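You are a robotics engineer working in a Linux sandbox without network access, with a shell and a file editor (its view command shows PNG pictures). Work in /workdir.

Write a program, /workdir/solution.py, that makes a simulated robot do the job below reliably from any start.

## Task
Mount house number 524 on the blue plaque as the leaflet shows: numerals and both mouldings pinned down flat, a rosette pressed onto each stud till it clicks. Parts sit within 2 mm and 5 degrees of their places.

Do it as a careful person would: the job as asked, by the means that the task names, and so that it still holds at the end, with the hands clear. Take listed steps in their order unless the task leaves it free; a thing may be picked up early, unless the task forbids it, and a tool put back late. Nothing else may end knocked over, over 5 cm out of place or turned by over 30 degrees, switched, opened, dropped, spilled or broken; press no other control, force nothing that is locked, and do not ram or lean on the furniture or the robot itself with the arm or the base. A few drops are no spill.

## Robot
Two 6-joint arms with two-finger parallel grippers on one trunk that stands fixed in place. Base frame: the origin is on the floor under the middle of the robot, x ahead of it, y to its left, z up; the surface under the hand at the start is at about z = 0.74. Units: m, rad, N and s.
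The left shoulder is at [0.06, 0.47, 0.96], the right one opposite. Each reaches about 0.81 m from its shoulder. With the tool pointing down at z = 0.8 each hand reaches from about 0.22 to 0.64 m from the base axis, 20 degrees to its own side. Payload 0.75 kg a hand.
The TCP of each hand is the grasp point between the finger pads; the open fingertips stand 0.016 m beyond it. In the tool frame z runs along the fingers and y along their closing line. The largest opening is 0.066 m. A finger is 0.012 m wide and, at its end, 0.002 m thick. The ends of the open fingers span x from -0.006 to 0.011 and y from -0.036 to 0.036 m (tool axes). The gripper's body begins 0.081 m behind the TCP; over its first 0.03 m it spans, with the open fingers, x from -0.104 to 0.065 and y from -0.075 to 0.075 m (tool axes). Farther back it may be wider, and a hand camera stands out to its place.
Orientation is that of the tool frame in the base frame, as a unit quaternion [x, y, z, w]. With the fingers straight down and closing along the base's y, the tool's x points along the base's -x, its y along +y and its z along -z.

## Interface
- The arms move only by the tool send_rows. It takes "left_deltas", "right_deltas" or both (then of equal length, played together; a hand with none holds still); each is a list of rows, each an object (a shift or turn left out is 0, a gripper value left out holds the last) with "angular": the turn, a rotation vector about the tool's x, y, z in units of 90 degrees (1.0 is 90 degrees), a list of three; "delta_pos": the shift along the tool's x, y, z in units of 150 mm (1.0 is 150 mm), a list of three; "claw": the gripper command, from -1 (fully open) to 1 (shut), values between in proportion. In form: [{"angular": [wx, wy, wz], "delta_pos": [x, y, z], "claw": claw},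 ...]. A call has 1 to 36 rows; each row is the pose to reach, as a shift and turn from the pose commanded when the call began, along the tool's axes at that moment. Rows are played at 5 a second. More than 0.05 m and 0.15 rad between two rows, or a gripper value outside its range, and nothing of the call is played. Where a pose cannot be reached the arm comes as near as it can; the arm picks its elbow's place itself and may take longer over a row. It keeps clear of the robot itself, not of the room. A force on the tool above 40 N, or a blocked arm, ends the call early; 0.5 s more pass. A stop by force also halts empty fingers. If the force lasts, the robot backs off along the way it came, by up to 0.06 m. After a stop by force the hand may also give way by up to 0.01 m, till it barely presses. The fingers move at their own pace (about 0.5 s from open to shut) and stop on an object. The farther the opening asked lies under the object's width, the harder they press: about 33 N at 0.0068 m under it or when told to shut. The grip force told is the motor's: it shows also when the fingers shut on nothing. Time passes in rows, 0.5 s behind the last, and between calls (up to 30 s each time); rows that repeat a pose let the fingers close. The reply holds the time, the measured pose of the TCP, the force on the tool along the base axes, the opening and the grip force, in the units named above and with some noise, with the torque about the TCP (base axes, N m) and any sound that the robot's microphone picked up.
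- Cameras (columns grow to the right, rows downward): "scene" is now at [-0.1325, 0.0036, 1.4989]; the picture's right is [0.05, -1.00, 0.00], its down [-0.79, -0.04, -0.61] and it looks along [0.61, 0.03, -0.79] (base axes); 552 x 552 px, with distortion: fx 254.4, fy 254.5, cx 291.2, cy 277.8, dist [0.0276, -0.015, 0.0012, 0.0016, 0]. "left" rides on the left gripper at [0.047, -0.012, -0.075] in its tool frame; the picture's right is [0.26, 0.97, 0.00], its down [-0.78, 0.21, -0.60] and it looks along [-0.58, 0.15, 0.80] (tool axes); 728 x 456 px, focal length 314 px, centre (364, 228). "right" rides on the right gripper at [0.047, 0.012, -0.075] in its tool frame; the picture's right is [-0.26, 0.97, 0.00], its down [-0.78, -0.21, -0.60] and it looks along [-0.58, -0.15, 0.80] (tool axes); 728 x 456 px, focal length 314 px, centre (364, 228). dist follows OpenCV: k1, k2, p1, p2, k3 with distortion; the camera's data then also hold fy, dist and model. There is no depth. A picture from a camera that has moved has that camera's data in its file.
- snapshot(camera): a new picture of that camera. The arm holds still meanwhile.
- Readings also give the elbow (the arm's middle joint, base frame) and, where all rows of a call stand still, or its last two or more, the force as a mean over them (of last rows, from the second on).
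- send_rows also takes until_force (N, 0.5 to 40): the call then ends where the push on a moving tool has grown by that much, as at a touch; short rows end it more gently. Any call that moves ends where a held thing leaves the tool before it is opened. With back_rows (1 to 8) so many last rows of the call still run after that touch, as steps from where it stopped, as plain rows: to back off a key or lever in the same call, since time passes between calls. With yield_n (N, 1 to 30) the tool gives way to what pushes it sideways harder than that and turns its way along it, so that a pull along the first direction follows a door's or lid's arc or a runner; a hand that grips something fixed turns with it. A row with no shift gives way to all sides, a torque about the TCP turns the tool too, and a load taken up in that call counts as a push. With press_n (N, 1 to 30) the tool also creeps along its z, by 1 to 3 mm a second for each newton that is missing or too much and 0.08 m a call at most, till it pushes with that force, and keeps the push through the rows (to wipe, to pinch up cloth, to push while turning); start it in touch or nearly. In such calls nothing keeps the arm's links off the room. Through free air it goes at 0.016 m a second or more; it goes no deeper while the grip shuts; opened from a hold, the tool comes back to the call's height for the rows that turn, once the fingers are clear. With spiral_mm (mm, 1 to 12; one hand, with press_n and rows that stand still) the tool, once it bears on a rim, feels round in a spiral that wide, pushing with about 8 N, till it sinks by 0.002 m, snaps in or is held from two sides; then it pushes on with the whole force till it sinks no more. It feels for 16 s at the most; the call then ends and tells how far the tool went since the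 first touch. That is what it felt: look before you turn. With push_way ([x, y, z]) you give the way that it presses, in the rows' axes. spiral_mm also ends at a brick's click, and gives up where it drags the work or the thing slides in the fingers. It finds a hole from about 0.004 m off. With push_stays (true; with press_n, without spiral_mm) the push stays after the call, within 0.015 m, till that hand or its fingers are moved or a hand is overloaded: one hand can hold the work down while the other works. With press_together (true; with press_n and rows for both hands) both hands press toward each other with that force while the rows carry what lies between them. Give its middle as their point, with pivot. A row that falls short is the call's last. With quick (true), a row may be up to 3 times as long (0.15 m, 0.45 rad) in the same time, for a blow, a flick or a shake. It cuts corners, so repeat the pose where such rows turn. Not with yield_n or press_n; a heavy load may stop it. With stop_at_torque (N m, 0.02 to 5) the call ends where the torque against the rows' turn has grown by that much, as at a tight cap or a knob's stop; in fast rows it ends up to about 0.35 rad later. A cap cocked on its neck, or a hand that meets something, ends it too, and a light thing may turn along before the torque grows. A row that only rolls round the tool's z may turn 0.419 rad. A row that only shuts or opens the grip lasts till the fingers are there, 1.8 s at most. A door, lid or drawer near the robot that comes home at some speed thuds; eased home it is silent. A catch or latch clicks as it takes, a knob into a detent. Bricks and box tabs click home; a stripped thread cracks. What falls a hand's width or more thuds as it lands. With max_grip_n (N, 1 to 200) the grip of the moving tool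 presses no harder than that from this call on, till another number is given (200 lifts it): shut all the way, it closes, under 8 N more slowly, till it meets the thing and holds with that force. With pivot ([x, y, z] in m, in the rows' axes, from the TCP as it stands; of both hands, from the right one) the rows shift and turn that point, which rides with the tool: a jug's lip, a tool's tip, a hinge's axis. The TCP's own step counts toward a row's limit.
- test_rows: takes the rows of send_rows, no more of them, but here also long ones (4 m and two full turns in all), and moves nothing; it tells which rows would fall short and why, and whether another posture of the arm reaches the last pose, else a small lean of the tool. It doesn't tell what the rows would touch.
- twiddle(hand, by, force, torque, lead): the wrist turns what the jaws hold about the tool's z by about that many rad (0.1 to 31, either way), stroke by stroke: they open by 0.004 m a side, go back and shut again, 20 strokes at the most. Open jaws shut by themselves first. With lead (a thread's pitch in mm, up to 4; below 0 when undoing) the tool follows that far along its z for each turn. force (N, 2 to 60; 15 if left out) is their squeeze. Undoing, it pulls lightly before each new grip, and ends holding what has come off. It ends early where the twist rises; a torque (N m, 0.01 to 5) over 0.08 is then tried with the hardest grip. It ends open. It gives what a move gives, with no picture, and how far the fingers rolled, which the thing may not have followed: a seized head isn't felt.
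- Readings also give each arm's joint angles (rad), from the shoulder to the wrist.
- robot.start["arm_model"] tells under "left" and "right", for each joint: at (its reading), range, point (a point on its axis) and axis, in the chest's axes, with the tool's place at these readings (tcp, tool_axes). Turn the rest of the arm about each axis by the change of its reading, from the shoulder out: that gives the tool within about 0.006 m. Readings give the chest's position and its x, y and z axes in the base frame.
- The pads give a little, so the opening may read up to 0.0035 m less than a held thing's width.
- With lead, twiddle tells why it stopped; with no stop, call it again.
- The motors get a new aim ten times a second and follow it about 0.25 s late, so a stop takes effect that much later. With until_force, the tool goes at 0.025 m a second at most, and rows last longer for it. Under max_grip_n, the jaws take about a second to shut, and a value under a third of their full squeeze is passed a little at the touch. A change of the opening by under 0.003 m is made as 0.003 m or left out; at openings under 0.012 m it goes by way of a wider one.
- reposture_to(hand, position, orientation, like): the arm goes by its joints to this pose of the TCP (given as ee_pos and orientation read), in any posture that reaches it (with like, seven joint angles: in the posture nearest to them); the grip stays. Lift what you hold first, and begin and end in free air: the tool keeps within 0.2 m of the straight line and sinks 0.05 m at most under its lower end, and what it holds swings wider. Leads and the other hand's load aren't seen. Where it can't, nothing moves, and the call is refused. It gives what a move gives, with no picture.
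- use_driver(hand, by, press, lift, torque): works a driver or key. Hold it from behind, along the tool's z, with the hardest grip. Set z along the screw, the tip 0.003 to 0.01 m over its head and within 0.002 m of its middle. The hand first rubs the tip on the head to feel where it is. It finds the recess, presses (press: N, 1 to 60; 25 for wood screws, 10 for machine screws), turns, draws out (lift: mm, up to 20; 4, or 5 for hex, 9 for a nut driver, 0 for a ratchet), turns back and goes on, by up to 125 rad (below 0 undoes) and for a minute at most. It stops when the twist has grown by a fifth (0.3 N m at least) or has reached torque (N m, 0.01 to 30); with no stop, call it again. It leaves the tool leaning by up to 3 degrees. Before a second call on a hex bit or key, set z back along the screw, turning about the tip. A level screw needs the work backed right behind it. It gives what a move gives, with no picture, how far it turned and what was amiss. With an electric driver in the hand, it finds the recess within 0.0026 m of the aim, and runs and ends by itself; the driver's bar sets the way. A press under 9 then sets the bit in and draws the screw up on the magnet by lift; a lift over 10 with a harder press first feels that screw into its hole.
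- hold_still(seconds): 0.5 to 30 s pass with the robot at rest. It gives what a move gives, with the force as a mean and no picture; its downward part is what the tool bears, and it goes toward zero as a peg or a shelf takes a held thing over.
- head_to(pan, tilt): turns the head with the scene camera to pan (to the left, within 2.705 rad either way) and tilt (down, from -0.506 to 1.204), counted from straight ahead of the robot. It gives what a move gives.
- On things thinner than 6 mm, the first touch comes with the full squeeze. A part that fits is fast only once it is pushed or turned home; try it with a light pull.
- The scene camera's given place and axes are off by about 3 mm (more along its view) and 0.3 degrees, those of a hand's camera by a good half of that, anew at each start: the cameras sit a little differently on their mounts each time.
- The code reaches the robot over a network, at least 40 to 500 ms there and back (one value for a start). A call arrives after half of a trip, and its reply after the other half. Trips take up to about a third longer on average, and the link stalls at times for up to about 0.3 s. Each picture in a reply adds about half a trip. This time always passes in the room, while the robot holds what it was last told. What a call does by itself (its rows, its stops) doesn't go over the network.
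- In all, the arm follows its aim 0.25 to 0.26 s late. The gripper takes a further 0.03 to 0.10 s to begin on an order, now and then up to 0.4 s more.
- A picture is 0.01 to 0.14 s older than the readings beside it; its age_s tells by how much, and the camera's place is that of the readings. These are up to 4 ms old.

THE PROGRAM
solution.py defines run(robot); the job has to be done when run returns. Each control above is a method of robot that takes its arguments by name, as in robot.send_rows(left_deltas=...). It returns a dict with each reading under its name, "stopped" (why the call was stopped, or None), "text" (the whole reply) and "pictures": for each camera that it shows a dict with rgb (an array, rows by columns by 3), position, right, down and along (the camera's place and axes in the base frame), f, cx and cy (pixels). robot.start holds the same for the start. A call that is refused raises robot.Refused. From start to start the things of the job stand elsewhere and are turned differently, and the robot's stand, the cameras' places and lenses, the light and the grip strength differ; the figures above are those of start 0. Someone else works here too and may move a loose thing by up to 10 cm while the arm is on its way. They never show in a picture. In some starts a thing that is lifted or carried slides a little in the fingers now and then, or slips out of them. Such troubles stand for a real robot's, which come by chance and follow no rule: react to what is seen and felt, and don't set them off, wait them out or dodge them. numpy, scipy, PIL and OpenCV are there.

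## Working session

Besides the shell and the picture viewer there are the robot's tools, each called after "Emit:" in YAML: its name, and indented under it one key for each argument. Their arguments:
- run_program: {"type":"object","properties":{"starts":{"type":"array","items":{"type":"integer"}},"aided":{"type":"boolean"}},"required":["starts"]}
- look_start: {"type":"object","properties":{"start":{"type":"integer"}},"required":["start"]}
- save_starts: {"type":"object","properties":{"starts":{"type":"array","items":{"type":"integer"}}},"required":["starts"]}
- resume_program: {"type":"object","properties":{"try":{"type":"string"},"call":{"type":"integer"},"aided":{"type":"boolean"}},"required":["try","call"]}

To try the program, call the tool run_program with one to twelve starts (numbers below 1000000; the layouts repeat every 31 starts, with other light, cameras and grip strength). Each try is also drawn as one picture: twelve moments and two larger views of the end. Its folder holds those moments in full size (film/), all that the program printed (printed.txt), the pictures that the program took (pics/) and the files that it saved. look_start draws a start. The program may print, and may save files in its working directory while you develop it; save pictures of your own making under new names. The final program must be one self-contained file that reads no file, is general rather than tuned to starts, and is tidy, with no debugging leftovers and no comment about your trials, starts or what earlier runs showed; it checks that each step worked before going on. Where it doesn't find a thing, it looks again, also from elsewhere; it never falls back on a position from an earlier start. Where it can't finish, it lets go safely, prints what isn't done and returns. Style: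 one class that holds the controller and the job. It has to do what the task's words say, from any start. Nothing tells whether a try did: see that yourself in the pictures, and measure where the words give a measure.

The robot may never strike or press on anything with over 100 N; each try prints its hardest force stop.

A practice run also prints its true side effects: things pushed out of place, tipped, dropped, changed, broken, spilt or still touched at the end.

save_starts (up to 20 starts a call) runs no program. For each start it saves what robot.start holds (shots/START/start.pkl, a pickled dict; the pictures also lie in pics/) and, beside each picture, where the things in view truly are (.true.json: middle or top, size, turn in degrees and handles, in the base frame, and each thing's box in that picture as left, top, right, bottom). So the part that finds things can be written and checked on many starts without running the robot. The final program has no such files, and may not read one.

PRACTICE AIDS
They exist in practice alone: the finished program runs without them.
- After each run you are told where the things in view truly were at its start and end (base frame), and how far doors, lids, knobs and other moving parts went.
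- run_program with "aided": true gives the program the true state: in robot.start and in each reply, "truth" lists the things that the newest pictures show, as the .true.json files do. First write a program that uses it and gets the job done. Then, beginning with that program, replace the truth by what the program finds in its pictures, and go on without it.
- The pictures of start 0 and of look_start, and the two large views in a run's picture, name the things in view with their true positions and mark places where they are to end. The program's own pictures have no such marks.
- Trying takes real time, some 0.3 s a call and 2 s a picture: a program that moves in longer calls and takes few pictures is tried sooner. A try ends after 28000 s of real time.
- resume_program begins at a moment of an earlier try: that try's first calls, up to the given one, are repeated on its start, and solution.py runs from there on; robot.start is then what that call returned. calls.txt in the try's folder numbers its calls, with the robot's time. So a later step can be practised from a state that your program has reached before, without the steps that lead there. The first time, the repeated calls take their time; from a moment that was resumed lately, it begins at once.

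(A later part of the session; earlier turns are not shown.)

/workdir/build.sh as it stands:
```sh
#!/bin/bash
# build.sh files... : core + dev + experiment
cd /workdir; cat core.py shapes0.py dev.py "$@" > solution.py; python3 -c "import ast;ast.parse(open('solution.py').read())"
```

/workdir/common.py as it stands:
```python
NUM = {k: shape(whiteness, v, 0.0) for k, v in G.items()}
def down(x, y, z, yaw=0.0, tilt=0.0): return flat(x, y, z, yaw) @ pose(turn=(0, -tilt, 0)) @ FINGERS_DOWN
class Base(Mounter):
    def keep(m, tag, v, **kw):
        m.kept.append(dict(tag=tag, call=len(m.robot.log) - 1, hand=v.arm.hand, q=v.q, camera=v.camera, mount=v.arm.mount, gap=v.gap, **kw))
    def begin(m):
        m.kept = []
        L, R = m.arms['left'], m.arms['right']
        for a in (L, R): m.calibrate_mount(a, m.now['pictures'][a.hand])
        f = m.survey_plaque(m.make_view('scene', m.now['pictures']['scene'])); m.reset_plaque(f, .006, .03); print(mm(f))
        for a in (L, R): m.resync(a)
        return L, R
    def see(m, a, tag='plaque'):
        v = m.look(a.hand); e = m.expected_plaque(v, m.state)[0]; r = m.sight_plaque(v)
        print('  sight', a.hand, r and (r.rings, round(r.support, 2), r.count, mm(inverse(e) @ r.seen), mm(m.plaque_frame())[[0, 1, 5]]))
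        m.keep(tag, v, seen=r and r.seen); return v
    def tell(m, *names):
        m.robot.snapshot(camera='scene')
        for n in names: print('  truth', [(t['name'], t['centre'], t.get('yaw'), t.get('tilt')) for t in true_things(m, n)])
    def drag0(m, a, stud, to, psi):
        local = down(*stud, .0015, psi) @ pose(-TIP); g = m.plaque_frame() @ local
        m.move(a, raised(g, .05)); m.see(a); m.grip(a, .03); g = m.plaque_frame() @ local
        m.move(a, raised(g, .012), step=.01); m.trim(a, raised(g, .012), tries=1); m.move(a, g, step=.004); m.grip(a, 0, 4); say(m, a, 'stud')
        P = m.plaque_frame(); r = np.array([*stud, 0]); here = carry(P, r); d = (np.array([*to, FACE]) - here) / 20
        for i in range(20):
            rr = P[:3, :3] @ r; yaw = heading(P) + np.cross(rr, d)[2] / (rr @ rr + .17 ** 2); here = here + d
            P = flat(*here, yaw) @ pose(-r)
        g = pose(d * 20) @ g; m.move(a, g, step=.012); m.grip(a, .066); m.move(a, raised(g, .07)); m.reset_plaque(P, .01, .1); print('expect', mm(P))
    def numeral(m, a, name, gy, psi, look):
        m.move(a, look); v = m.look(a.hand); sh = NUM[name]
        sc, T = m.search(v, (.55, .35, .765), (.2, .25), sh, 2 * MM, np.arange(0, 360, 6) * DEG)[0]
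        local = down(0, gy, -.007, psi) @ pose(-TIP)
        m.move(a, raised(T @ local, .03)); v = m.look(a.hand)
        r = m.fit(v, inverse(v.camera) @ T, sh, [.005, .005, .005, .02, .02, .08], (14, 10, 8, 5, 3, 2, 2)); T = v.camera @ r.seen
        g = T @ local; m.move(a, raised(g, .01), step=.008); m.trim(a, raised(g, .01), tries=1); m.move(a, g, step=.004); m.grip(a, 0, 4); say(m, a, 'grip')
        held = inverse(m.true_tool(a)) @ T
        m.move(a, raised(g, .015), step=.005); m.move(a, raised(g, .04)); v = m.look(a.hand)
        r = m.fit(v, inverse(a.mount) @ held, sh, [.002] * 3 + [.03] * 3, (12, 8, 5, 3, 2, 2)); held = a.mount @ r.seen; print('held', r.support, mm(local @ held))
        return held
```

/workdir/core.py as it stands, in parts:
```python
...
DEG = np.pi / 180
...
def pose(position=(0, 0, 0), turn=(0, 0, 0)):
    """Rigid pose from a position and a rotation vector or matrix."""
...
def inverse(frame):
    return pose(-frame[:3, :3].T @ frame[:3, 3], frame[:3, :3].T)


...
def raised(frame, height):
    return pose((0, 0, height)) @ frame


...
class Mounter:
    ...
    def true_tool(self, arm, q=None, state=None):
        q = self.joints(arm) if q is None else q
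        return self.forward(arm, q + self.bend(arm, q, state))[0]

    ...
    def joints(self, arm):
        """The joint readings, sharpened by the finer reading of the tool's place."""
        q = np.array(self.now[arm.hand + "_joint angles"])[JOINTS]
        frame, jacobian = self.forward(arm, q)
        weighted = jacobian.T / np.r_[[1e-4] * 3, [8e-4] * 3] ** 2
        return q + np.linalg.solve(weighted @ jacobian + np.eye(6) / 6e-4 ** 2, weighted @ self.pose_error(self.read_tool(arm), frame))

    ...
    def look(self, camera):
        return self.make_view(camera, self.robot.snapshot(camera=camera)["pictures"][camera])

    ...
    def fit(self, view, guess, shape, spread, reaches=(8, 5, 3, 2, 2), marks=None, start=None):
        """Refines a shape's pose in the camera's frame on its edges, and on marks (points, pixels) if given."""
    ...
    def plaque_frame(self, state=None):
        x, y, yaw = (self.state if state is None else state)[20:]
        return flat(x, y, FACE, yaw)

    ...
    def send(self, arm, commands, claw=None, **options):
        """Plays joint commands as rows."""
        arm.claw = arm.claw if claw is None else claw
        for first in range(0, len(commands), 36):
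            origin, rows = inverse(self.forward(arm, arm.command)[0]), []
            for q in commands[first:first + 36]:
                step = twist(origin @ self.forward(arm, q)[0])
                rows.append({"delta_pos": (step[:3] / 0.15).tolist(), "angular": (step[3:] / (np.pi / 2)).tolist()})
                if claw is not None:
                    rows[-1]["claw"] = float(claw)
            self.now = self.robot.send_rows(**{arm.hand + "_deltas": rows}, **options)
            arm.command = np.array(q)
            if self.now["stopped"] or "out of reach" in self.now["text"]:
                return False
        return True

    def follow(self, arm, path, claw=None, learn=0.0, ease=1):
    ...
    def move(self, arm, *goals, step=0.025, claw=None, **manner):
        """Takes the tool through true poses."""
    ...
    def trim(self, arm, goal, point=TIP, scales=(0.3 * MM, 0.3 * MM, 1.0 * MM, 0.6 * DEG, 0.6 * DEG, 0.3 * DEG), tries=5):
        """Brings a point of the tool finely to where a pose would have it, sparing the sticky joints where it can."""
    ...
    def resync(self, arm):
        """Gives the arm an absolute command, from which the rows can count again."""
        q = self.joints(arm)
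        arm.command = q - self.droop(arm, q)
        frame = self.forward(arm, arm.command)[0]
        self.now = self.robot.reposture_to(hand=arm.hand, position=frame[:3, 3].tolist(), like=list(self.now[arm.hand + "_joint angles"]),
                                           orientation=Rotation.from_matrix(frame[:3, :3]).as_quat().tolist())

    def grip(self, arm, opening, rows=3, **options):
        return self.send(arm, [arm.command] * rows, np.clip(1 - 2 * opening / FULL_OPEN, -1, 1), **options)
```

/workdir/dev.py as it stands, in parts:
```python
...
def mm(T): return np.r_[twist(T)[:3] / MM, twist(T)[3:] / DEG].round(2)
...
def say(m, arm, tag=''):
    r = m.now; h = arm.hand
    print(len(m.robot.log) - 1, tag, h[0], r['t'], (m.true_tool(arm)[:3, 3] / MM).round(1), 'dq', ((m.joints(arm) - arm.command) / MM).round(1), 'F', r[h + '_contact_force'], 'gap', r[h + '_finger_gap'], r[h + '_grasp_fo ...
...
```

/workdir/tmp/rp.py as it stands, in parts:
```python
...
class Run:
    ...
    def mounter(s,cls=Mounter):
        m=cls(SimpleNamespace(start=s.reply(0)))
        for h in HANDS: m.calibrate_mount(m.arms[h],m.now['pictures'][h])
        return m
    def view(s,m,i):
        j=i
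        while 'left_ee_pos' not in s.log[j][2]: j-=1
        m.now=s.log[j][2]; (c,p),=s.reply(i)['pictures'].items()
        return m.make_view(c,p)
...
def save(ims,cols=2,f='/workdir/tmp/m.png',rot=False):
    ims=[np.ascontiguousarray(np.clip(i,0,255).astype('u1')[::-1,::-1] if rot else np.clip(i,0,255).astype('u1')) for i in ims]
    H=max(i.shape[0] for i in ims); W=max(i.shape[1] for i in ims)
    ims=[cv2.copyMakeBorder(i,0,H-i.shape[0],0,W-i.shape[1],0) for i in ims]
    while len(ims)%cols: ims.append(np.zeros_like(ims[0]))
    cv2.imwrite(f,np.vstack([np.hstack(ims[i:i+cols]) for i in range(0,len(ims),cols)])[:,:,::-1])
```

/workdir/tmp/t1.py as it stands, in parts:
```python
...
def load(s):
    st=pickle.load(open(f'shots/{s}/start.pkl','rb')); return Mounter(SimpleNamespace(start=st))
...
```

```bash
cd /workdir && sed -n 255,325p core.py && cat tmp/m1.py && cat expE.py && cat expC.py
```

```text
        if shape.solid is not None:
            pixels = self.project(view, seen, shape.solid)
            order = cv2.convexHull(pixels.astype(np.float32), returnPoints=False)[:, 0]
            start, end = shape.solid[order], shape.solid[np.roll(order, -1)]
            outward = 1
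        elif shape.lines is not None:
            start, end, outward = shape.lines[:, 0], shape.lines[:, 1], -1
        else:
            start = at_height(shape.outline, 0)
            end = np.roll(start, -1, 0)
            outward = -1
        counts = np.ceil(np.linalg.norm(end - start, axis=1) / shape.spacing).astype(int)
        edge = np.repeat(np.arange(len(start)), counts)
        share = np.concatenate([(np.arange(n) + 0.5) / n for n in counts])
        points, along = start[edge] + (end - start)[edge] * share[:, None], unit(end - start)[edge]
        if shape.solid is None and shape.lines is None:
            eye = inverse(seen)[:3, 3]
            facing = ((eye - points)[:, :2] * along[:, [1, 0]] * [1, -1]).sum(1) > 0
            foot = points - [0, 0, shape.thick]
            clear = np.ones(len(points), bool)
            polygon = (shape.outline / MM).astype(np.float32)
            for rise in (0.3, 0.65, 1.0):
                ray = (foot + (eye - foot) * rise * shape.thick / (eye[2] + shape.thick)) / MM
                clear &= [cv2.pointPolygonTest(polygon, (x, y), False) < 0 for x, y, _ in ray]
            points = np.where(facing[:, None], foot, points)
            keep = clear | ~facing
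            points, along = points[keep], along[keep]
        pixels = self.project(view, seen, points)
        tangent = unit(self.project(view, seen, points + 1e-4 * along) - pixels)
        return points, pixels, outward * tangent[:, [1, 0]] * [1, -1]

    def find_edges(self, view, pixels, normals, reach, cue):
        """For each edge point: how far along its normal the picture's edge lies, and how plain it is."""
        steps = np.arange(-reach - 3, reach + 3.1, 0.5)
        line = pixels[:, None] + steps[:, None] * normals[:, None]
        across = (normals[:, [1, 0]] * [1, -1])[:, None]
        profile = sum(self.sample(view.rgb, line + k * across) for k in (-1, 0, 1)) / 3
        slope = np.linalg.norm(ndimage.gaussian_filter1d(profile, 1.6, axis=1, order=1), axis=2)
        level = cue(ndimage.gaussian_filter1d(profile, 1.2, axis=1))
        free = self.sample(view.free, line) > 0
        drop = (level[:, 2:-10] - level[:, 10:-2]) * free[:, 2:-10] * free[:, 10:-2]
        before, peak, after = slope[:, 5:-7], slope[:, 6:-6], slope[:, 7:-5]
        score = np.clip(drop, 0, 0.8) * (peak >= before) * (peak > after) * np.sqrt(peak)
        best = np.arange(len(pixels)), (score * np.exp(-(steps[6:-6] / reach) ** 2)).argmax(1)
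        curve = np.minimum(before[best] + after[best] - 2 * peak[best], -1e-6)
        offset = steps[6:-6][best[1]] + np.clip(0.25 * (before[best] - after[best]) / curve, -0.5, 0.5)
        return offset, np.clip((drop[best] - 0.08) / 0.25, 0, 1) * (score[best] > 0)

    @staticmethod
    def pixel_slopes(view, seen, points):
        """How the pixels of points move with a small shift and turn of their frame."""
        local = carry(seen, points)
        lens = np.zeros((len(points), 2, 3))
        lens[:, 0, 0] = lens[:, 1, 1] = 1
        lens[:, :, 2] = -local[:, :2] / local[:, 2:]
        shift = (lens * (view.f / local[:, 2, None, None])) @ seen[:3, :3]
        return np.concatenate([shift, np.cross(points[:, None], shift)], axis=2)

    def fit(self, view, guess, shape, spread, reaches=(8, 5, 3, 2, 2), marks=None, start=None):
        """Refines a shape's pose in the camera's frame on its edges, and on marks (points, pixels) if given."""
        seen = guess if start is None else start
        stiffness = np.linalg.inv(spread if np.ndim(spread) == 2 else np.diag(np.square(spread)))
        result = SimpleNamespace(seen=guess, info=np.zeros((6, 6)), support=0.0, count=0)
        for reach in reaches:
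            points, pixels, normals = self.silhouette(view, seen, shape)
            visible = np.all([self.sample(view.free, (pixels + k * normals)[None])[0] > 0 for k in (-2, 2)], axis=0)
            if not visible.any():
                return result
            points, pixels, normals = points[visible], pixels[visible], normals[visible]
            offset, plain = self.find_edges(view, pixels, normals, reach, shape.cue)
            found = pixels + offset[:, None] * normals
from rp import *
from scipy.optimize import least_squares, minimize
r=Run(8); m=r.mounter()
f = m.survey_plaque(m.make_view('scene', m.now['pictures']['scene'])); m.reset_plaque(f, .006, .03)
for k in r.kept:
    if k['tag']=='plaque' or k['call'] in (37,44): m.sight_plaque(r.view(m,k['call']))
vs=[r.view(m,k['call']) for k in r.kept if k['tag']=='trim']
def bar(L=230,W=12,H=10,c=2): return np.array([(x*L/2,y*(W/2-cc),z) for x in(-1,1) for y in(-1,1) for cc,z in((c,0),(0,-c),(0,-H))])*MM
def cap(R=10,h=4,r2=8,z2=2,r3=4,z3=.4,H=12):
    a=np.arange(24)*np.pi/12
    return np.array([(rr*np.cos(t),rr*np.sin(t),z) for rr,z in((R,-H),(R,-h),(r2,-z2),(r3,-z3)) for t in a]+[(0,0,0)])*MM
rect=np.array([(-115,-6),(115,-6),(115,6),(-115,6)])*MM; disc=np.c_[np.cos(np.arange(24)*np.pi/12),np.sin(np.arange(24)*np.pi/12)]*.0105
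print([(round(s,2),mm(T)[[0,1,5]]) for s,T in m.search(vs[0],(.55,-.33,.761),(.2,.2),shape(goldness,rect),2*MM,np.arange(0,180,2)*DEG,6)])
cs=m.search(vs[0],(.55,-.33,.75),(.2,.2),shape(goldness,disc),1.5*MM,[0],8); print([(round(s,2),mm(T)[[0,1]]) for s,T in cs])
def gather(T,sh,sp):
    obs=[]
    for v in vs:
        g=inverse(v.camera)@T
        if g[2,3]<.03: continue
        f=m.fit(v,g,sh,sp,(10,8,5,3,2,2))
        if f.count>20 and f.support>.6: obs.append((v,f.seen)); print('   ',round(f.support,2),f.count,mm(v.camera@f.seen))
    return obs
def refine(groups,make,p0,prior):
    for it in range(3):
        sh=shape(goldness,solid=make(*p0),spacing=1e-3); E=[]
        for g in groups:
            for v,S in g:
                P,u,n=m.silhouette(v,S,sh); off,pl=m.find_edges(v,u,n,3,goldness); ok=(pl>.4)&(np.abs(off)<2.5); E.append(u[ok]+off[ok,None]*n[ok])
        nv=len(E); k=len(p0)
        def res(x):
            sol=make(*(p0+x[:k]*1e3)); o=[x[:k]*1e3/prior]; j=0
            for g in groups:
                W=[]
                for v,S in g:
                    S=nudged(S,x[k+6*j:k+6*j+6]); px=m.project(v,S,sol); h=px[cv2.convexHull(px.astype('f4'),returnPoints=False)[:,0]]
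                    d=unit(np.roll(h,-1,0)-h); nn=d[:,[1,0]]*[1,-1]; o.append(((E[j][:,None]-h)*nn).sum(2).max(1)/.6); W.append(twist(v.camera@S)); j+=1
                W=np.array(W); o+=[((W[:,:3]-W[:,:3].mean(0))/[.0007,.0007,.0004]).ravel(),W[:,3:5].ravel()/.004,(W[:,5]-W[:,5].mean())/.004]
            return np.concatenate(o)
        s=least_squares(res,np.zeros(k+6*nv),loss='soft_l1',x_scale=1e-3,max_nfev=12,diff_step=None); p0=p0+s.x[:k]*1e3; j=0
        for g in groups:
            for i,(v,S) in enumerate(g): g[i]=(v,nudged(S,s.x[k+6*j:k+6*j+6])); j+=1
        print(p0.round(2),[np.mean([mm(v.camera@S) for v,S in g],0).round(1) for g in groups])
sh=shape(goldness,solid=bar(),spacing=2e-3)
gs=[gather(flat(x-.008,y-.005,.765,9*DEG),sh,[.004,.004,.002,.003,.003,.02]) for x,y in((.567,-.276),(.575,-.331))]
refine(gs,bar,np.array([230,12,10,2.]),np.array([2,1,1,1.]))
sh=shape(goldness,solid=cap(),spacing=1e-3)
gs=[gather(flat(x-.008,y-.005,.756,0),sh,[.005,.005,.002,.003,.003,.003]) for x,y in((.5,-.418),(.558,-.409))]
refine(gs,cap,np.array([10,4,8,2,4,.4,12.]),np.array([1,2,.01,2,.01,.5,.2]))
class Ex(Base):
    def go(m):
        L, R = m.begin()
        for g in [down(.42, .1, .9), down(.47, .13, .85, -1.0), down(.5, .2, .82, -1.57, 0)]:
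            m.move(L, g); m.see(L)
        m.drag0(L, (.145, .048), (.28, .2), -np.pi)
        m.move(L, down(.35, .15, .88, -1.0)); m.see(L); m.move(L, down(.38, .12, .84, -1.5)); m.see(L)
        for name, x, gy, off, force in (('four', .07, -.0128, 0, 10), ('two', 0, .012, .0012, 20)):
            held = m.numeral(L, name, gy, 90 * DEG, down(.46, .36, .95))
            def goal(h): return m.plaque_frame() @ pose((x + off, 0, .010 + h)) @ inverse(held)
            m.move(L, goal(.05), goal(.02)); v = m.see(L)
            r = m.fit(v, inverse(L.mount) @ held, NUM[name], [.002] * 3 + [.03] * 3, (5, 3, 2, 2)); print('held', r.support, mm(inverse(held) @ L.mount @ r.seen)); held = L.mount @ r.seen
            def where(tag): say(m, L, tag); print('    part', mm(inverse(m.plaque_frame() @ pose((x, 0, .01))) @ m.true_tool(L) @ held))
            m.move(L, goal(.013), step=.004); m.trace = []; m.trim(L, goal(.013), tries=3); print(len(m.trace)); where('hover')
            for h in (.009, .006, .003, 0):
                m.move(L, goal(h), step=.002); where(h)
            way = m.true_tool(L)[2, :3] * -1
            m.send(L, [L.command] * 12, press_n=force, push_way=way.tolist()); where('press')
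            m.now = m.robot.hold_still(seconds=.5); where('still')
            v = m.look('left'); m.keep(name, v)
            r = m.fit(v, inverse(L.mount) @ held, NUM[name], [.002] * 3 + [.03] * 3, (5, 3, 2, 2)); print('held', r.support, mm(inverse(held) @ L.mount @ r.seen))
            m.grip(L, .066); where('open'); m.send(L, m.line(L, L.command, m.posture(L, goal(.05)), .01)); where('up'); m.resync(L); where('resync')
            v = m.see(L); P = m.plaque_frame() @ pose((x, 0, .01))
            r = m.fit(v, inverse(v.camera) @ P, NUM[name], [.003] * 3 + [.05] * 3, (12, 8, 5, 3, 2, 2)); print('mounted', r.support, mm(inverse(P) @ v.camera @ r.seen))
            m.move(L, raised(goal(.05), .03)); m.tell('blue house plaque', 'numeral ' + name)
class Ex(Base):
    def go(m):
        L, R = m.begin()
        for g in [down(.42, .1, .9), down(.47, .13, .85, -1.0), down(.5, .2, .82, -1.57, 0)]:
            m.move(L, g); m.see(L)
        P = m.plaque_frame(); local = down(.173, .040, -.008, 200 * DEG) @ pose(-TIP)
        g = P @ local
        m.move(L, raised(g, .03)); m.see(L, 'stud'); g = m.plaque_frame() @ local
        m.move(L, raised(g, .015), step=.005); m.trim(L, raised(g, .015), tries=2); m.move(L, g, step=.003); say(m, L); m.see(L, 'stud')
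        m.grip(L, 0, 5); say(m, L); m.keep('stud', m.look('left'))
        P = m.plaque_frame()
        for k in range(1, 4):
            Q = pose((-.04 * k, -.02 * k, 0)) @ P
            m.move(L, Q @ local, step=.008); say(m, L); m.tell('blue house plaque')
        for k in range(1, 5):
            Q2 = Q @ flat(0, 0, 0, k * 12 * DEG)
            m.move(L, Q2 @ local, step=.008); say(m, L); m.tell('blue house plaque')
        m.keep('stud', m.look('left'))
        m.grip(L, .066); m.move(L, raised(m.true_tool(L), .1))
```

View /workdir/start0/pics/000_scene.png

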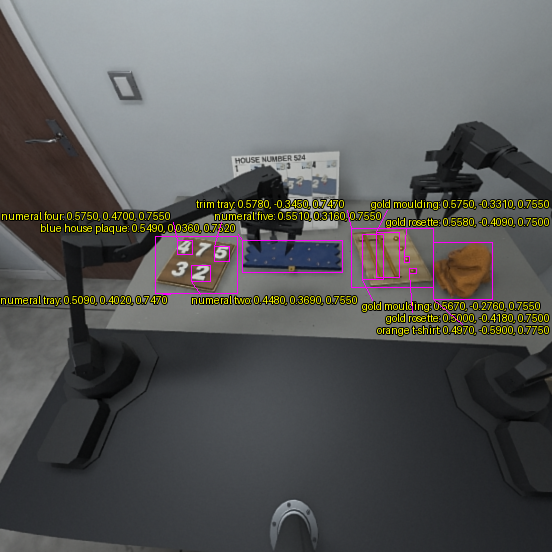

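```bash
cd /workdir && sed -n 325,350p core.py && ls shots | wc -l && ls shots/0 shots/0/pics && python3 - <<'E'
import json,glob,numpy as np
for s in range(31):
    T={}
    for f in glob.glob(f'shots/{s}/pics/*.true.json'):
        j=json.load(open(f)); L=j if isinstance(j,list) else j.get('things',j)
        for t in L:
            c=t.get('centre') or t.get('middle'); T[(t['name'],tuple(c))]=t
    def g(n): return [(round(k[1][0],2),round(k[1][1],2),round(t.get('yaw',0))) for k,t in T.items() if n in k[0]]
    print(s,'P',g('plaque'),'NT',g('numeral tray'),'TT',g('trim tray'),'R',[x[:2] for x in g('rosette')])
E
```

```text
            found = pixels + offset[:, None] * normals
            for _ in range(4):
                miss = ((found - self.project(view, seen, points)) * normals).sum(1)
                slopes = (self.pixel_slopes(view, seen, points) * normals[:, :, None]).sum(1)
                weight = plain / (1 + (miss / (0.3 * reach)) ** 2) ** 2 / shape.blur ** 2
                if marks is not None and len(marks[0]):
                    off = marks[1] - self.project(view, seen, marks[0])
                    trust = 1 / (1 + (off ** 2).sum(1) / (0.5 * reach) ** 2) ** 2 / 0.25 ** 2
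                    slopes = np.vstack([slopes, self.pixel_slopes(view, seen, marks[0]).reshape(-1, 6)])
                    miss, weight = np.r_[miss, off.ravel()], np.r_[weight, np.repeat(trust, 2)]
                info = (slopes.T * weight) @ slopes
                pull = (slopes.T * weight) @ miss - stiffness @ twist(inverse(guess) @ seen)
                seen = nudged(seen, np.linalg.solve(info + stiffness, pull))
            agree = (np.abs(miss[:len(points)]) < 1.0) & (plain > 0.2)
            result = SimpleNamespace(seen=seen, info=info, support=agree.mean(), count=int(agree.sum()))
        return result

    def search(self, view, middle, half, shape, step, yaws, count=1):
        """The best matches of a shape's outline lying flat around a place: (score, pose), best first."""
        frame = pose(middle)
        rgb, free, places = self.top_view(view, inverse(view.camera) @ frame, half, step)
        level = shape.cue(rgb) * free
        radius = int(np.linalg.norm(shape.outline, axis=1).max() / step + shape.border / step + 2)
        size = [fft.next_fast_len(n + 2 * radius, True) for n in free.shape]
        spectra = [fft.rfft2(layer.astype(np.float32), size) for layer in (free, level, level ** 2)]
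        best, best_yaw = np.full(free.shape, -1.0), np.zeros(free.shape)
40
shots/0:
pics
start.pkl

shots/0/pics:
000_left.json
000_left.png
000_left.true.json
000_right.json
000_right.png
000_right.true.json
000_scene.json
000_scene.png
000_scene.true.json
0 P [(0.55, 0.04, 90)] NT [(0.51, 0.4, -99)] TT [(0.58, -0.34, -81)] R [(0.5, -0.42), (0.56, -0.41), (0.61, -0.4), (0.67, -0.39)]
1 P [(0.48, -0.02, 167)] NT [] TT [(0.55, -0.37, -88)] R [(0.47, -0.43), (0.53, -0.43), (0.58, -0.43), (0.64, -0.43)]
2 P [(0.44, 0.06, 144)] NT [] TT [(0.56, -0.28, -95)] R [(0.47, -0.33), (0.53, -0.34), (0.58, -0.34), (0.64, -0.35)]
3 P [(0.52, 0.09, -90)] NT [] TT [(0.58, -0.29, -85)] R [(0.5, -0.36), (0.56, -0.36), (0.62, -0.35), (0.68, -0.35)]
4 P [(0.54, -0.0, 166)] NT [] TT [(0.6, -0.35, -80)] R [(0.53, -0.42), (0.58, -0.41), (0.64, -0.4), (0.7, -0.39)]
5 P [(0.49, -0.05, 176)] NT [] TT [(0.59, -0.37, -77)] R [(0.52, -0.45), (0.58, -0.43), (0.63, -0.42), (0.69, -0.41)]
6 P [(0.45, 0.04, 66)] NT [(0.51, 0.39, -90)] TT [(0.59, -0.33, -96)] R [(0.5, -0.38), (0.56, -0.38), (0.61, -0.39), (0.67, -0.4)]
7 P [(0.47, 0.04, -156)] NT [] TT [(0.53, -0.3, -81)] R [(0.45, -0.38), (0.51, -0.37), (0.57, -0.36), (0.62, -0.35)]
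8 P [(0.49, -0.02, 145)] NT [(0.54, 0.35, -95)] TT [(0.56, -0.35, -85)] R [(0.48, -0.42), (0.54, -0.41), (0.6, -0.41), (0.66, -0.4)]
9 P [(0.46, 0.08, -128)] NT [] TT [(0.56, -0.29, -94)] R [(0.47, -0.35), (0.53, -0.35), (0.59, -0.35), (0.64, -0.36)]
10 P [(0.46, 0.09, 143)] NT [(0.55, 0.42, -90)] TT [(0.56, -0.3, -85)] R [(0.47, -0.37), (0.53, -0.36), (0.59, -0.36), (0.65, -0.35)]
11 P [(0.44, 0.07, 11)] NT [] TT [(0.57, -0.29, -81)] R [(0.49, -0.36), (0.55, -0.35), (0.61, -0.34), (0.67, -0.33)]
12 P [(0.52, -0.02, -88)] NT [(0.52, 0.35, -114)] TT [(0.58, -0.39, -102)] R [(0.48, -0.43), (0.54, -0.45), (0.59, -0.46), (0.65, -0.47)]
13 P [(0.46, -0.02, -161)] NT [(0.52, 0.31, -78)] TT [(0.55, -0.4, -80)] R [(0.48, -0.47), (0.53, -0.47), (0.59, -0.46), (0.65, -0.45)]
14 P [(0.51, -0.06, -56)] NT [(0.52, 0.31, -113)] TT [(0.57, -0.44, -90)] R [(0.49, -0.5), (0.55, -0.5), (0.6, -0.5), (0.66, -0.5)]
15 P [(0.47, 0.12, -161)] NT [] TT [(0.58, -0.28, -87)] R [(0.5, -0.34), (0.56, -0.34), (0.61, -0.34), (0.67, -0.34)]
16 P [(0.48, 0.1, 136)] NT [(0.52, 0.44, -92)] TT [(0.58, -0.28, -90)] R [(0.49, -0.34), (0.55, -0.34), (0.61, -0.34), (0.67, -0.34)]
17 P [(0.5, -0.1, 163)] NT [(0.51, 0.26, -113)] TT [(0.53, -0.4, -80)] R [(0.46, -0.47), (0.52, -0.46), (0.57, -0.45), (0.63, -0.44)]
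18 P [(0.45, -0.01, -156)] NT [] TT [(0.56, -0.39, -77)] R [(0.49, -0.47), (0.55, -0.45), (0.6, -0.44), (0.66, -0.43)]
19 P [(0.48, -0.03, 160)] NT [(0.54, 0.38, -85)] TT [(0.58, -0.34, -85)] R [(0.5, -0.41), (0.56, -0.41), (0.62, -0.4), (0.67, -0.4)]
20 P [(0.45, -0.1, 174)] NT [(0.54, 0.28, -77)] TT [(0.58, -0.38, -85)] R [(0.5, -0.45), (0.56, -0.44), (0.62, -0.43), (0.68, -0.43)]
21 P [(0.55, -0.02, -93)] NT [(0.51, 0.31, -90)] TT [(0.56, -0.39, -80)] R [(0.48, -0.47), (0.54, -0.46), (0.6, -0.45), (0.66, -0.44)]
22 P [(0.48, 0.02, -158)] NT [(0.54, 0.34, -97)] TT [(0.59, -0.38, -89)] R [(0.5, -0.44), (0.56, -0.44), (0.62, -0.43), (0.68, -0.43)]
23 P [(0.49, -0.06, 177)] NT [(0.52, 0.34, -105)] TT [(0.57, -0.38, -81)] R [(0.49, -0.45), (0.55, -0.44), (0.61, -0.44), (0.67, -0.43)]
24 P [(0.57, 0.03, -92)] NT [] TT [(0.59, -0.35, -100)] R [(0.5, -0.39), (0.55, -0.4), (0.61, -0.41), (0.67, -0.42)]
25 P [(0.46, 0.04, 150)] NT [(0.54, 0.35, -87)] TT [(0.56, -0.38, -94)] R [(0.47, -0.43), (0.52, -0.44), (0.58, -0.44), (0.64, -0.45)]
26 P [(0.49, 0.09, -161)] NT [(0.56, 0.4, -66)] TT [] R [(0.55, -0.31), (0.6, -0.3), (0.72, -0.29)]
27 P [(0.49, 0.05, 19)] NT [] TT [(0.6, -0.35, -88)] R [(0.52, -0.41), (0.57, -0.41), (0.63, -0.41), (0.69, -0.41)]
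28 P [(0.5, -0.05, 179)] NT [(0.52, 0.32, -88)] TT [(0.58, -0.38, -88)] R [(0.49, -0.45), (0.55, -0.44), (0.61, -0.44), (0.67, -0.44)]
29 P [(0.47, -0.07, -32)] NT [(0.52, 0.3, -114)] TT [(0.59, -0.43, -96)] R [(0.5, -0.49), (0.56, -0.49), (0.61, -0.5), (0.67, -0.5)]
30 P [(0.49, -0.04, 24)] NT [] TT [(0.62, -0.39, -80)] R [(0.54, -0.46), (0.6, -0.45), (0.66, -0.44), (0.71, -0.43)]
```

```bash
cd /workdir && python3 - <<'E'
s=open('core.py').read()
s=s.replace('''            if self.now["stopped"] or "out of reach" in self.now["text"]:
                return False
''','''            if self.now["stopped"] or "out of reach" in self.now["text"]:
                arm.command = self.joints(arm)
                return False
''')
open('core.py','w').write(s)
s=open('common.py').read()
s=s.replace("local = down(*stud, .0015, psi)","local = down(*stud, -.0005, psi)").replace("m.move(a, raised(g, .012), step=.01); m.trim(a, raised(g, .012), tries=1); m.move(a, g, step=.004)","m.move(a, raised(g, .015), step=.01); m.move(a, g, step=.003,ease=2,learn=.4)")
s=s.replace("m.move(a, raised(g, .01), step=.008); m.trim(a, raised(g, .01), tries=1); m.move(a, g, step=.004)","m.move(a, raised(g, .015), step=.008); m.move(a, g, step=.003,ease=2,learn=.4)")
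open('common.py','w').write(s)
E
cat > expF.py <<'E'
class Ex(Base):
    def go(m):
        L, R = m.begin()
        for g in [down(.42, .1, .9), down(.47, .13, .85, -1.0), down(.5, .2, .82, -1.57, 0)]:
            m.move(L, g); m.see(L)
        m.drag0(L, (.145, .048), (.28, .2), -np.pi)
        m.move(L, down(.35, .15, .88, -1.0)); m.see(L); m.move(L, down(.38, .12, .84, -1.5)); m.see(L)
        for name, x, gy, off, force in (('four', .07, -.0128, 0, 0), ('two', 0, .012, .0, 0)):
            held = m.numeral(L, name, gy, 90 * DEG, down(.46, .36, .95))
            def goal(h): return m.plaque_frame() @ pose((x + off, 0, .010 + h)) @ inverse(held)
            m.move(L, goal(.05), goal(.02)); v = m.see(L)
            r = m.fit(v, inverse(L.mount) @ held, NUM[name], [.002] * 3 + [.03] * 3, (5, 3, 2, 2)); print('held', r.support, mm(inverse(held) @ L.mount @ r.seen)); held = L.mount @ r.seen
            def where(tag): say(m, L, tag); print('    part', mm(inverse(m.plaque_frame() @ pose((x, 0, .01))) @ m.true_tool(L) @ held))
            for h in (.014, .011, .008, .005, .002, -.002, -.006):
                m.move(L, goal(h), step=.0015, ease=2); where(h)
                if h in (.011, .005, -.006): m.see(L, name)
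            v = m.look('left'); m.keep(name, v)
            r = m.fit(v, inverse(L.mount) @ held, NUM[name], [.002] * 3 + [.03] * 3, (5, 3, 2, 2)); print('held', r.support, mm(inverse(held) @ L.mount @ r.seen))
            m.tell('blue house plaque', 'numeral ' + name)
            m.grip(L, .066); where('open'); m.move(L, goal(.03), step=.006); where('up')
            v = m.see(L); P = m.plaque_frame() @ pose((x, 0, .01))
            r = m.fit(v, inverse(v.camera) @ P, NUM[name], [.003] * 3 + [.05] * 3, (12, 8, 5, 3, 2, 2)); print('mounted', r.support, mm(inverse(P) @ v.camera @ r.seen))
            m.move(L, raised(goal(.05), .03)); m.tell('blue house plaque', 'numeral ' + name)
E
./build.sh common.py expF.py
```

```text
(no output)
```

Emit:
run_program:
  starts: [6]
  aided: true

```text
start 6: the program ran to its end; ended at 123 s after 81 calls; force stops 0; side effects: none; picture: runs/017_start6/film.png
truly, at the start (base frame, m): blue house plaque middle [0.445, 0.036, 0.752], turned 66.0 degrees; numeral five middle [0.564, 0.309, 0.755], turned -90.0 degrees; numeral two middle [0.454, 0.345, 0.755], turned -90.0 degrees; numeral four middle [0.564, 0.465, 0.755], turned -90.0 degrees; gold moulding middle [0.599, -0.258, 0.755], turned -6.0 degrees; gold moulding middle [0.593, -0.312, 0.755], turned -6.0 degrees; gold rosette middle [0.499, -0.378, 0.75], turned 84.0 degrees; gold rosette middle [0.557, -0.384, 0.75], turned 84.0 degrees; gold rosette middle [0.614, -0.39, 0.75], turned 84.0 degrees; gold rosette middle [0.672, -0.396, 0.75], turned 84.0 degrees; trim tray middle [0.592, -0.327, 0.747], turned -96.0 degrees; numeral tray middle [0.509, 0.387, 0.747], turned -90.0 degrees; numeral three middle [0.454, 0.429, 0.755],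 turned -90.0 degrees; numeral seven middle [0.564, 0.387, 0.755], turned -90.0 degrees
truly, at the end (base frame, m): blue house plaque middle [0.427, 0.033, 0.752], turned 71.0 degrees; numeral five middle [0.563, 0.307, 0.755], turned -91.0 degrees; numeral two middle [0.347, 0.066, 0.754], turned 106.0 degrees; numeral four middle [0.342, 0.119, 0.749], turned 100.0 degrees; gold moulding middle [0.599, -0.258, 0.755], turned -6.0 degrees; gold moulding middle [0.593, -0.312, 0.755], turned -6.0 degrees; gold rosette middle [0.499, -0.378, 0.75], turned 84.0 degrees; gold rosette middle [0.557, -0.384, 0.75], turned 84.0 degrees; gold rosette middle [0.614, -0.39, 0.75], turned 84.0 degrees; gold rosette middle [0.672, -0.396, 0.75], turned 84.0 degrees; trim tray middle [0.592, -0.327, 0.747], turned -96.0 degrees; numeral tray middle [0.508, 0.384, 0.747], turned -90.0 degrees; numeral three middle [0.454, 0.427, 0.755], turned -90.0 degrees
[-2.36 -1.91 -1.72 -0.39  0.67  0.32]
48 up l 73.8 [348.3 129.5 818. ] dq [-2.  25.1  2.6 -4.4 -0.6  2.4] F [0.1, -1.6, -6.4] gap 0.066 0.2  
    part [-3.4  -3.38 35.47 -0.64  0.61 -0.1 ]
  sight left None
mounted 0.09195402298850575 [-2.76  1.65  0.58  1.48 -0.53  4.82]
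  truth [('blue house plaque', [0.427, 0.033, 0.752], 71.0, 0)]
  truth [('numeral four', [0.342, 0.118, 0.749], 99.0, 18)]
58 grip l 90.7 [468.  347.3 777.5] dq [ 1.3 -3.7 -7.2  9.2  3.6 -6.1] F [1.0, 0.1, 6.7] gap 0.0449 28.5  
held 0.9629629629629629 [ 0.32 -3.29 -3.13 -0.64  0.5  -0.12]
  sight left None
held 0.9185185185185185 [ 0.01  0.02  0.14 -0.14 -0.16  0.07]
65 0.014 l 104.5 [330.5  59.1 799.5] dq [  0.3  -6.1  -5.3 -10.7  10.1   2.4] F [-0.8, 1.2, 1.6] gap 0.0449 28.1  
    part [-0.79 -1.96 18.94 -0.54  0.14 -0.14]
66 0.011 l 106.7 [330.   59.3 794.6] dq [ 0.1 -3.5 -2.9 -8.   5.9  4.3] F [-2.8, 3.7, 2.0] gap 0.0449 27.7  
    part [-0.52 -1.44 13.95 -0.41  0.16 -0.05]
  sight left None
68 0.008 l 108.7 [330.4  58.1 792.5] dq [-0.2 -4.8 -3.9 -5.6  2.9  2.4] F [-2.9, 2.4, 2.5] gap 0.0449 28.4  
    part [-1.81 -1.69 11.87 -0.43  0.48 -0.08]
69 0.005 l 110.7 [330.2  59.1 790. ] dq [-0.4 -8.2  0.5 -7.8  2.6  0.6] F [2.2, -1.5, 2.8] gap 0.0449 28.2  
    part [-0.75 -1.73  9.44 -0.51  0.4  -0.12]
  sight left None
71 0.002 l 112.8 [331.4  57.  789. ] dq [ 0.1 -7.4  7.1 -7.9  6.9  0.2] F [-6.5, 7.9, 3.7] gap 0.0449 27.7  
    part [-3.09 -2.62  8.47 -0.62  0.62 -0.18]
72 -0.002 l 115.4 [330.7  57.4 785. ] dq [ 0.1 -9.6 -4.8 -6.1  5.3 -6.3] F [0.7, -2.2, 3.8] gap 0.0447 27.5  
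    part [-2.68 -1.98  4.47 -0.53  0.65 -0.5 ]
73 -0.006 l 118.0 [329.2  59.6 776.5] dq [-0.9 -1.2 -3.2 -2.5  7.9  0.5] F [-5.6, 9.0, 2.5] gap 0.0447 27.3  
    part [ 0.03 -0.66 -4.25 -0.06  0.06  0.41]
  sight left None
held 0.09859154929577464 [-0.35  1.43 -2.16 -0.2  -0.36 -0.19]
  truth [('blue house plaque', [0.427, 0.033, 0.752], 71.0, 0)]
  truth [('numeral two', [0.348, 0.056, 0.759], 99.0, 17)]
77 open l 119.8 [329.4  59.4 776.4] dq [-1.2 -0.6 -4.1 -2.1  7.6  0.3] F [-2.6, 2.5, 2.1] gap 0.0656 0.0  
    part [-0.18 -0.82 -4.31 -0.05  0.09  0.43]
78 up l 121.8 [331.6  56.8 817.8] dq [-1.7 22.3  8.5 -5.  -5.2  2.1] F [1.9, -2.2, -5.9] gap 0.0656 0.0  
    part [-3.35 -2.79 37.25 -0.71  0.87 -0.12]
  sight left None
mounted 0.23717948717948717 [ 3.71 -1.59 -6.35 -6.07 -0.27  3.4 ]
  truth [('blue house plaque', [0.427, 0.033, 0.752], 71.0, 0)]
  truth [('numeral two', [0.347, 0.066, 0.754], 106.0, 31)]
```

```bash
cd /workdir && head -30 runs/017_start6/printed.txt; cat runs/017_start6/calls.txt | head -24 | cut -c1-200
```

```text
[458.29  34.36 758.    -0.    -0.    66.07]
  sight left (7, np.float64(0.94), 130, array([-15.41,   7.2 ,   2.68,   1.67,   4.46,   0.12]), array([458.6 ,  35.74,  65.46]))
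  sight left (5, np.float64(0.7), 102, array([ 1.82,  1.02, -0.16, -0.11, -0.09, -0.05]), array([456.47,  36.09,  66.86]))
  sight left (8, np.float64(0.9), 161, array([-0.03, -0.95, -0.24,  0.05, -0.11, -0.05]), array([456.28,  37.09,  66.46]))
  sight left (9, np.float64(0.95), 255, array([ 0.15, -0.2 , -0.09, -0.04, -0.15,  0.02]), array([456.18,  37.18,  66.47]))
14 stud l 18.4 [469.7 187.5 775.2] dq [ 0.2  5.6  1.6  0.6  3.9 -2.2] F [-2.2, 1.7, 6.2] gap 0.0084 27.3  
expect [345.76  62.14 758.     0.     0.    97.18]
  sight left None
  sight left None
28 grip l 42.6 [552.3 469.  779.3] dq [ -3.1  -1.   -1.5  14.5   3.3 -12.4] F [-6.3, 0.4, 3.8] gap 0.046 27.9  
held 0.7142857142857143 [ 0.19 -2.9  -4.82 -0.71  0.06  0.03]
  sight left None
held 0.8896103896103896 [ 0.02  0.06 -0.12  0.4   0.15 -0.04]
35 0.014 l 56.5 [348.  129.  802.5] dq [-1.9 -8.7  7.9 -1.1  1.3 -4.2] F [-4.3, 5.6, 2.2] gap 0.046 27.8  
    part [-3.94 -2.98 20.03 -0.68  0.96 -0.01]
36 0.011 l 58.9 [346.6 130.9 796.4] dq [-0.7 -2.9 -3.5 -1.4  4.2 -2. ] F [-3.3, 2.6, 2.3] gap 0.046 27.8  
    part [-1.75 -1.79 13.99 -0.35  0.43 -0.13]
  sight left None
38 0.008 l 61.0 [347.3 130.6 794.1] dq [-2.  -3.7 -5.1 -4.3  4.4 -5.9] F [-1.6, 3.3, 2.7] gap 0.046 28.0  
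    part [-2.12 -2.52 11.65 -0.53  0.46 -0.21]
39 0.005 l 63.0 [347.7 130.1 793. ] dq [-1.6 -8.3 -4.5 -7.1  4.4  0.1] F [1.9, -1.4, 2.8] gap 0.046 28.1  
    part [-2.66 -2.83 10.53 -0.68  0.63 -0.18]
  sight left None
41 0.002 l 65.6 [348.  129.5 789.6] dq [-0.8 -7.6 -4.1 -4.6 -0.2 -1.5] F [1.2, -1.4, 3.3] gap 0.046 28.2  
    part [-3.34 -3.11  7.12 -0.69  0.86 -0.14]
42 -0.002 l 68.0 [346.5 130.8 783.4] dq [-2.  -2.6 -4.2 -3.1  5.8 -3.3] F [-3.9, 3.7, 1.3] gap 0.046 27.9  
    part [-1.72 -1.62  0.96 -0.3   0.37 -0.2 ]
43 -0.006 l 70.0 [347.7 130.3 781.7] dq [-2.3 -8.3 -3.3 -4.4  2.9  2.8] F [2.0, -0.7, 3.8] gap 0.046 28.2  
    part [-2.58 -2.89 -0.78 -0.65  0.66  0.3 ]
  sight left None
1 0.9 s reposture_to
2 1.7 s reposture_to
3 3.6 s send_rows
4 3.7 s snapshot
5 7.1 s send_rows
6 7.1 s snapshot
7 9.4 s send_rows
8 9.5 s snapshot
9 11.4 s send_rows
10 11.5 s snapshot
11 13.0 s send_rows
12 14.6 s send_rows
13 16.8 s send_rows
14 18.4 s send_rows
15 21.0 s send_rows
16 22.5 s send_rows
17 24.5 s send_rows
18 27.5 s send_rows
19 27.6 s snapshot
20 29.7 s send_rows
21 29.8 s snapshot
22 34.1 s send_rows
23 34.1 s snapshot
24 36.9 s send_rows
```

View /workdir/runs/017_start6/film.png

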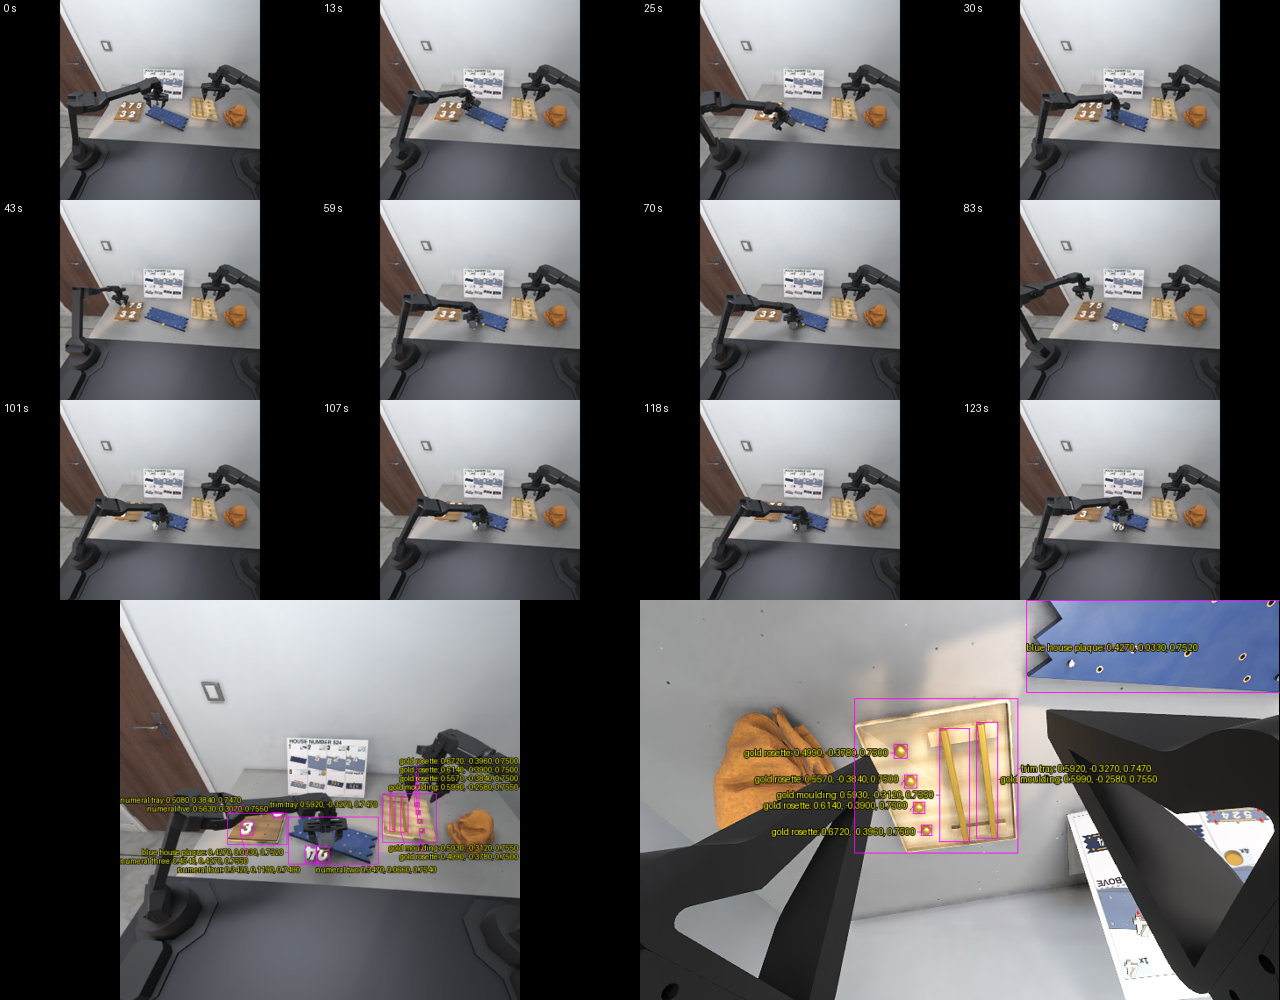

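```bash
cd /workdir/tmp && python3 - <<'E'
from rp import *
r=Run(17)
for i in (13,14,15,16):
    e=r.log[i]; x=e[2]; print(i,len(e[1]['left_deltas']),x['left_ee_pos'],x['left_finger_gap'],x['left_grasp_force'],x['left_contact_force'],x['stopped'],[l for l in x['text'].split('\n') if not l.startswith(('t:','left','right','chest','head'))])
m=r.mounter(); v=r.view(m,10); save([v.rgb],1)
E
cat /workdir/expB.py; grep -n "stud\|truth" /workdir/runs/009*/printed.txt | head -30
```

```text
13 8 [0.4697, 0.1829, 0.776] 0.0297 0.2 [-1.1, 0.4, 6.6] None []
14 4 [0.471, 0.1828, 0.7762] 0.0084 27.3 [-2.2, 1.7, 6.2] None []
15 17 [0.3852, 0.1867, 0.7754] 0.0 22.1 [2.1, -0.9, 0.0] stopped in row 8 (left hand): the held thing left the tool; the commanded pose is now the measured one ['stopped in row 8 (left hand): the held thing left the tool; the commanded pose is now the measured one']
16 3 [0.3839, 0.1859, 0.7752] 0.0656 0.1 [1.8, -1.5, 1.5] None []
class Ex(Base):
    def go(m):
        L, R = m.begin()
        for g in [down(.42, .1, .9), down(.47, .13, .85, -1.0), down(.52, .13, .86, -1.57, -.1), down(.52, .12, .9, 2.2, -.4), down(.53, .13, .84, 2.4, -.5), down(.53, .18, .81, 2.4, -.4), down(.52, .2, .80, 1.57, -.1), down(.5, .2, .80, 0, 0), down(.5, .2, .82, -1.57, 0)]:
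            if m.posture(L, g) is None: print('skip'); continue
            m.move(L, g); m.see(L)
        m.move(L, down(.42, .3, .9))
        for g in [down(.42, -.08, .92), down(.47, -.1, .86, 1.0), down(.52, -.07, .9, -2.2, -.4), down(.53, -.08, .84, -2.4, -.5), down(.53, -.12, .81, -2.4, -.4), down(.5, -.13, .81, 0, 0), down(.5, -.14, .82, 1.57, 0)]:
            if m.posture(R, g) is None: print('skip'); continue
            m.move(R, g); m.see(R)
        for g in [down(.5, -.33, .93), down(.56, -.3, .86, 1.57), down(.56, -.3, .80, .157), down(.56, -.28, .80, .157 + 3.14), down(.56, -.3, .80, 1.57), down(.56, -.3, .80, -1.57), down(.48, -.29, .79, .157), down(.6, -.3, .82, 3.0, -.5), down(.66, -.3, .80, 3.0, -.5),
                  down(.5, -.418, .81), down(.5, -.418, .78), down(.5, -.418, .78, 1.57), down(.53, -.41, .78, 3.0, -.5), down(.56, -.41, .785, 0, .5)]:
            if m.posture(R, g) is None: print('skip'); continue
            m.move(R, raised(g, .02), g); m.keep('trim', m.look('right'))
        m.move(R, down(.45, -.4, .92))
        m.move(R, down(.35, -.3, .9, 2.8)); m.keep('board', m.look('right')); m.move(R, down(.3, -.2, .9, 2.8)); m.keep('board', m.look('right')); m.move(R, down(.4, -.45, .92))
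        # drag by the near left stud
        P = m.plaque_frame(); local = down(.145, .048, .0015, -90 * DEG - 20 * DEG) @ pose(-TIP)
        g = P @ local
        m.move(L, raised(g, .06)); m.grip(L, .03); m.move(L, raised(g, .02)); m.see(L, 'stud'); g = m.plaque_frame() @ local
        m.move(L, raised(g, .008), step=.005); m.trim(L, raised(g, .008)); m.move(L, g, step=.003); m.trim(L, g); say(m, L); m.see(L, 'stud')
        m.grip(L, 0, 5); say(m, L); m.keep('stud', m.look('left'))
        P = m.plaque_frame()
        for k in range(1, 4):
            Q = pose((-.04 * k, 0, 0)) @ P
            m.move(L, Q @ local, step=.008); say(m, L); m.tell('blue house plaque')
        for k in range(1, 4):
            Q2 = Q @ flat(0, 0, 0, -k * 10 * DEG)
            m.move(L, Q2 @ local, step=.008); say(m, L); m.tell('blue house plaque')
        m.keep('stud', m.look('left'))
        m.grip(L, .04); m.move(L, raised(m.true_tool(L), .1))
10:  truth [('blue house plaque', [0.538, 0.012, 0.752], 95.0, 0)]
12:  truth [('blue house plaque', [0.519, -0.004, 0.752], 101.0, 0)]
14:  truth [('blue house plaque', [0.497, -0.019, 0.752], 107.0, 0)]
16:  truth [('blue house plaque', [0.479, -0.027, 0.752], 115.0, 0)]
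18:  truth [('blue house plaque', [0.482, -0.028, 0.752], 114.0, 0)]
20:  truth [('blue house plaque', [0.471, -0.037, 0.752], 119.0, 0)]
22:  truth [('blue house plaque', [0.457, -0.047, 0.752], 125.0, 0)]
```

```bash
cd /workdir && cat > expF.py <<'E'
class Ex(Base):
    def go(m):
        L, R = m.begin()
        for g in [down(.40, .1, .9), down(.44, .13, .85, -1.0), down(.44, .15, .82, -.6, 0), down(.42, .12, .84, .6, 0)]:
            m.move(L, g); m.see(L)
        for name, x, gy, off, force in (('four', .07, -.0128, 0, 0), ('two', 0, .012, .002, 12)):
            held = m.numeral(L, name, gy, -90 * DEG, down(.46, .38, .95))
            def goal(h): return m.plaque_frame() @ pose((x + off, 0, .010 + h)) @ inverse(held)
            m.move(L, goal(.05), goal(.024)); v = m.see(L)
            r = m.fit(v, inverse(L.mount) @ held, NUM[name], [.002] * 3 + [.03] * 3, (5, 3, 2, 2)); print('held', r.support, mm(inverse(held) @ L.mount @ r.seen)); held = L.mount @ r.seen
            def where(tag): say(m, L, tag); print('    part', mm(inverse(m.plaque_frame() @ pose((x, 0, .01))) @ m.true_tool(L) @ held))
            for h in (.019, .015, .011, .008, .005, .002, -.002, -.006, -.012, -.018):
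                m.move(L, goal(h), step=.002, ease=2, learn=.6 * (h > .01)); where(h)
                if h in (.011, .005, -.006): m.see(L, name)
                if force and h < .009:
                    m.send(L, [L.command] * 3, press_n=force, spiral_mm=4); where('spiral'); break
            v = m.look('left'); m.keep(name, v)
            r = m.fit(v, inverse(L.mount) @ held, NUM[name], [.002] * 3 + [.03] * 3, (5, 3, 2, 2)); print('held', r.support, mm(inverse(held) @ L.mount @ r.seen))
            m.tell('blue house plaque', 'numeral ' + name)
            m.grip(L, .066); where('open'); m.move(L, goal(.03), step=.006); where('up'); m.resync(L)
            v = m.see(L); P = m.plaque_frame() @ pose((x, 0, .01))
            r = m.fit(v, inverse(v.camera) @ P, NUM[name], [.003] * 3 + [.05] * 3, (12, 8, 5, 3, 2, 2)); print('mounted', r.support, mm(inverse(P) @ v.camera @ r.seen))
            m.move(L, raised(goal(.05), .03)); m.tell('blue house plaque', 'numeral ' + name)
E
./build.sh common.py expF.py
```

```text
(no output)
```

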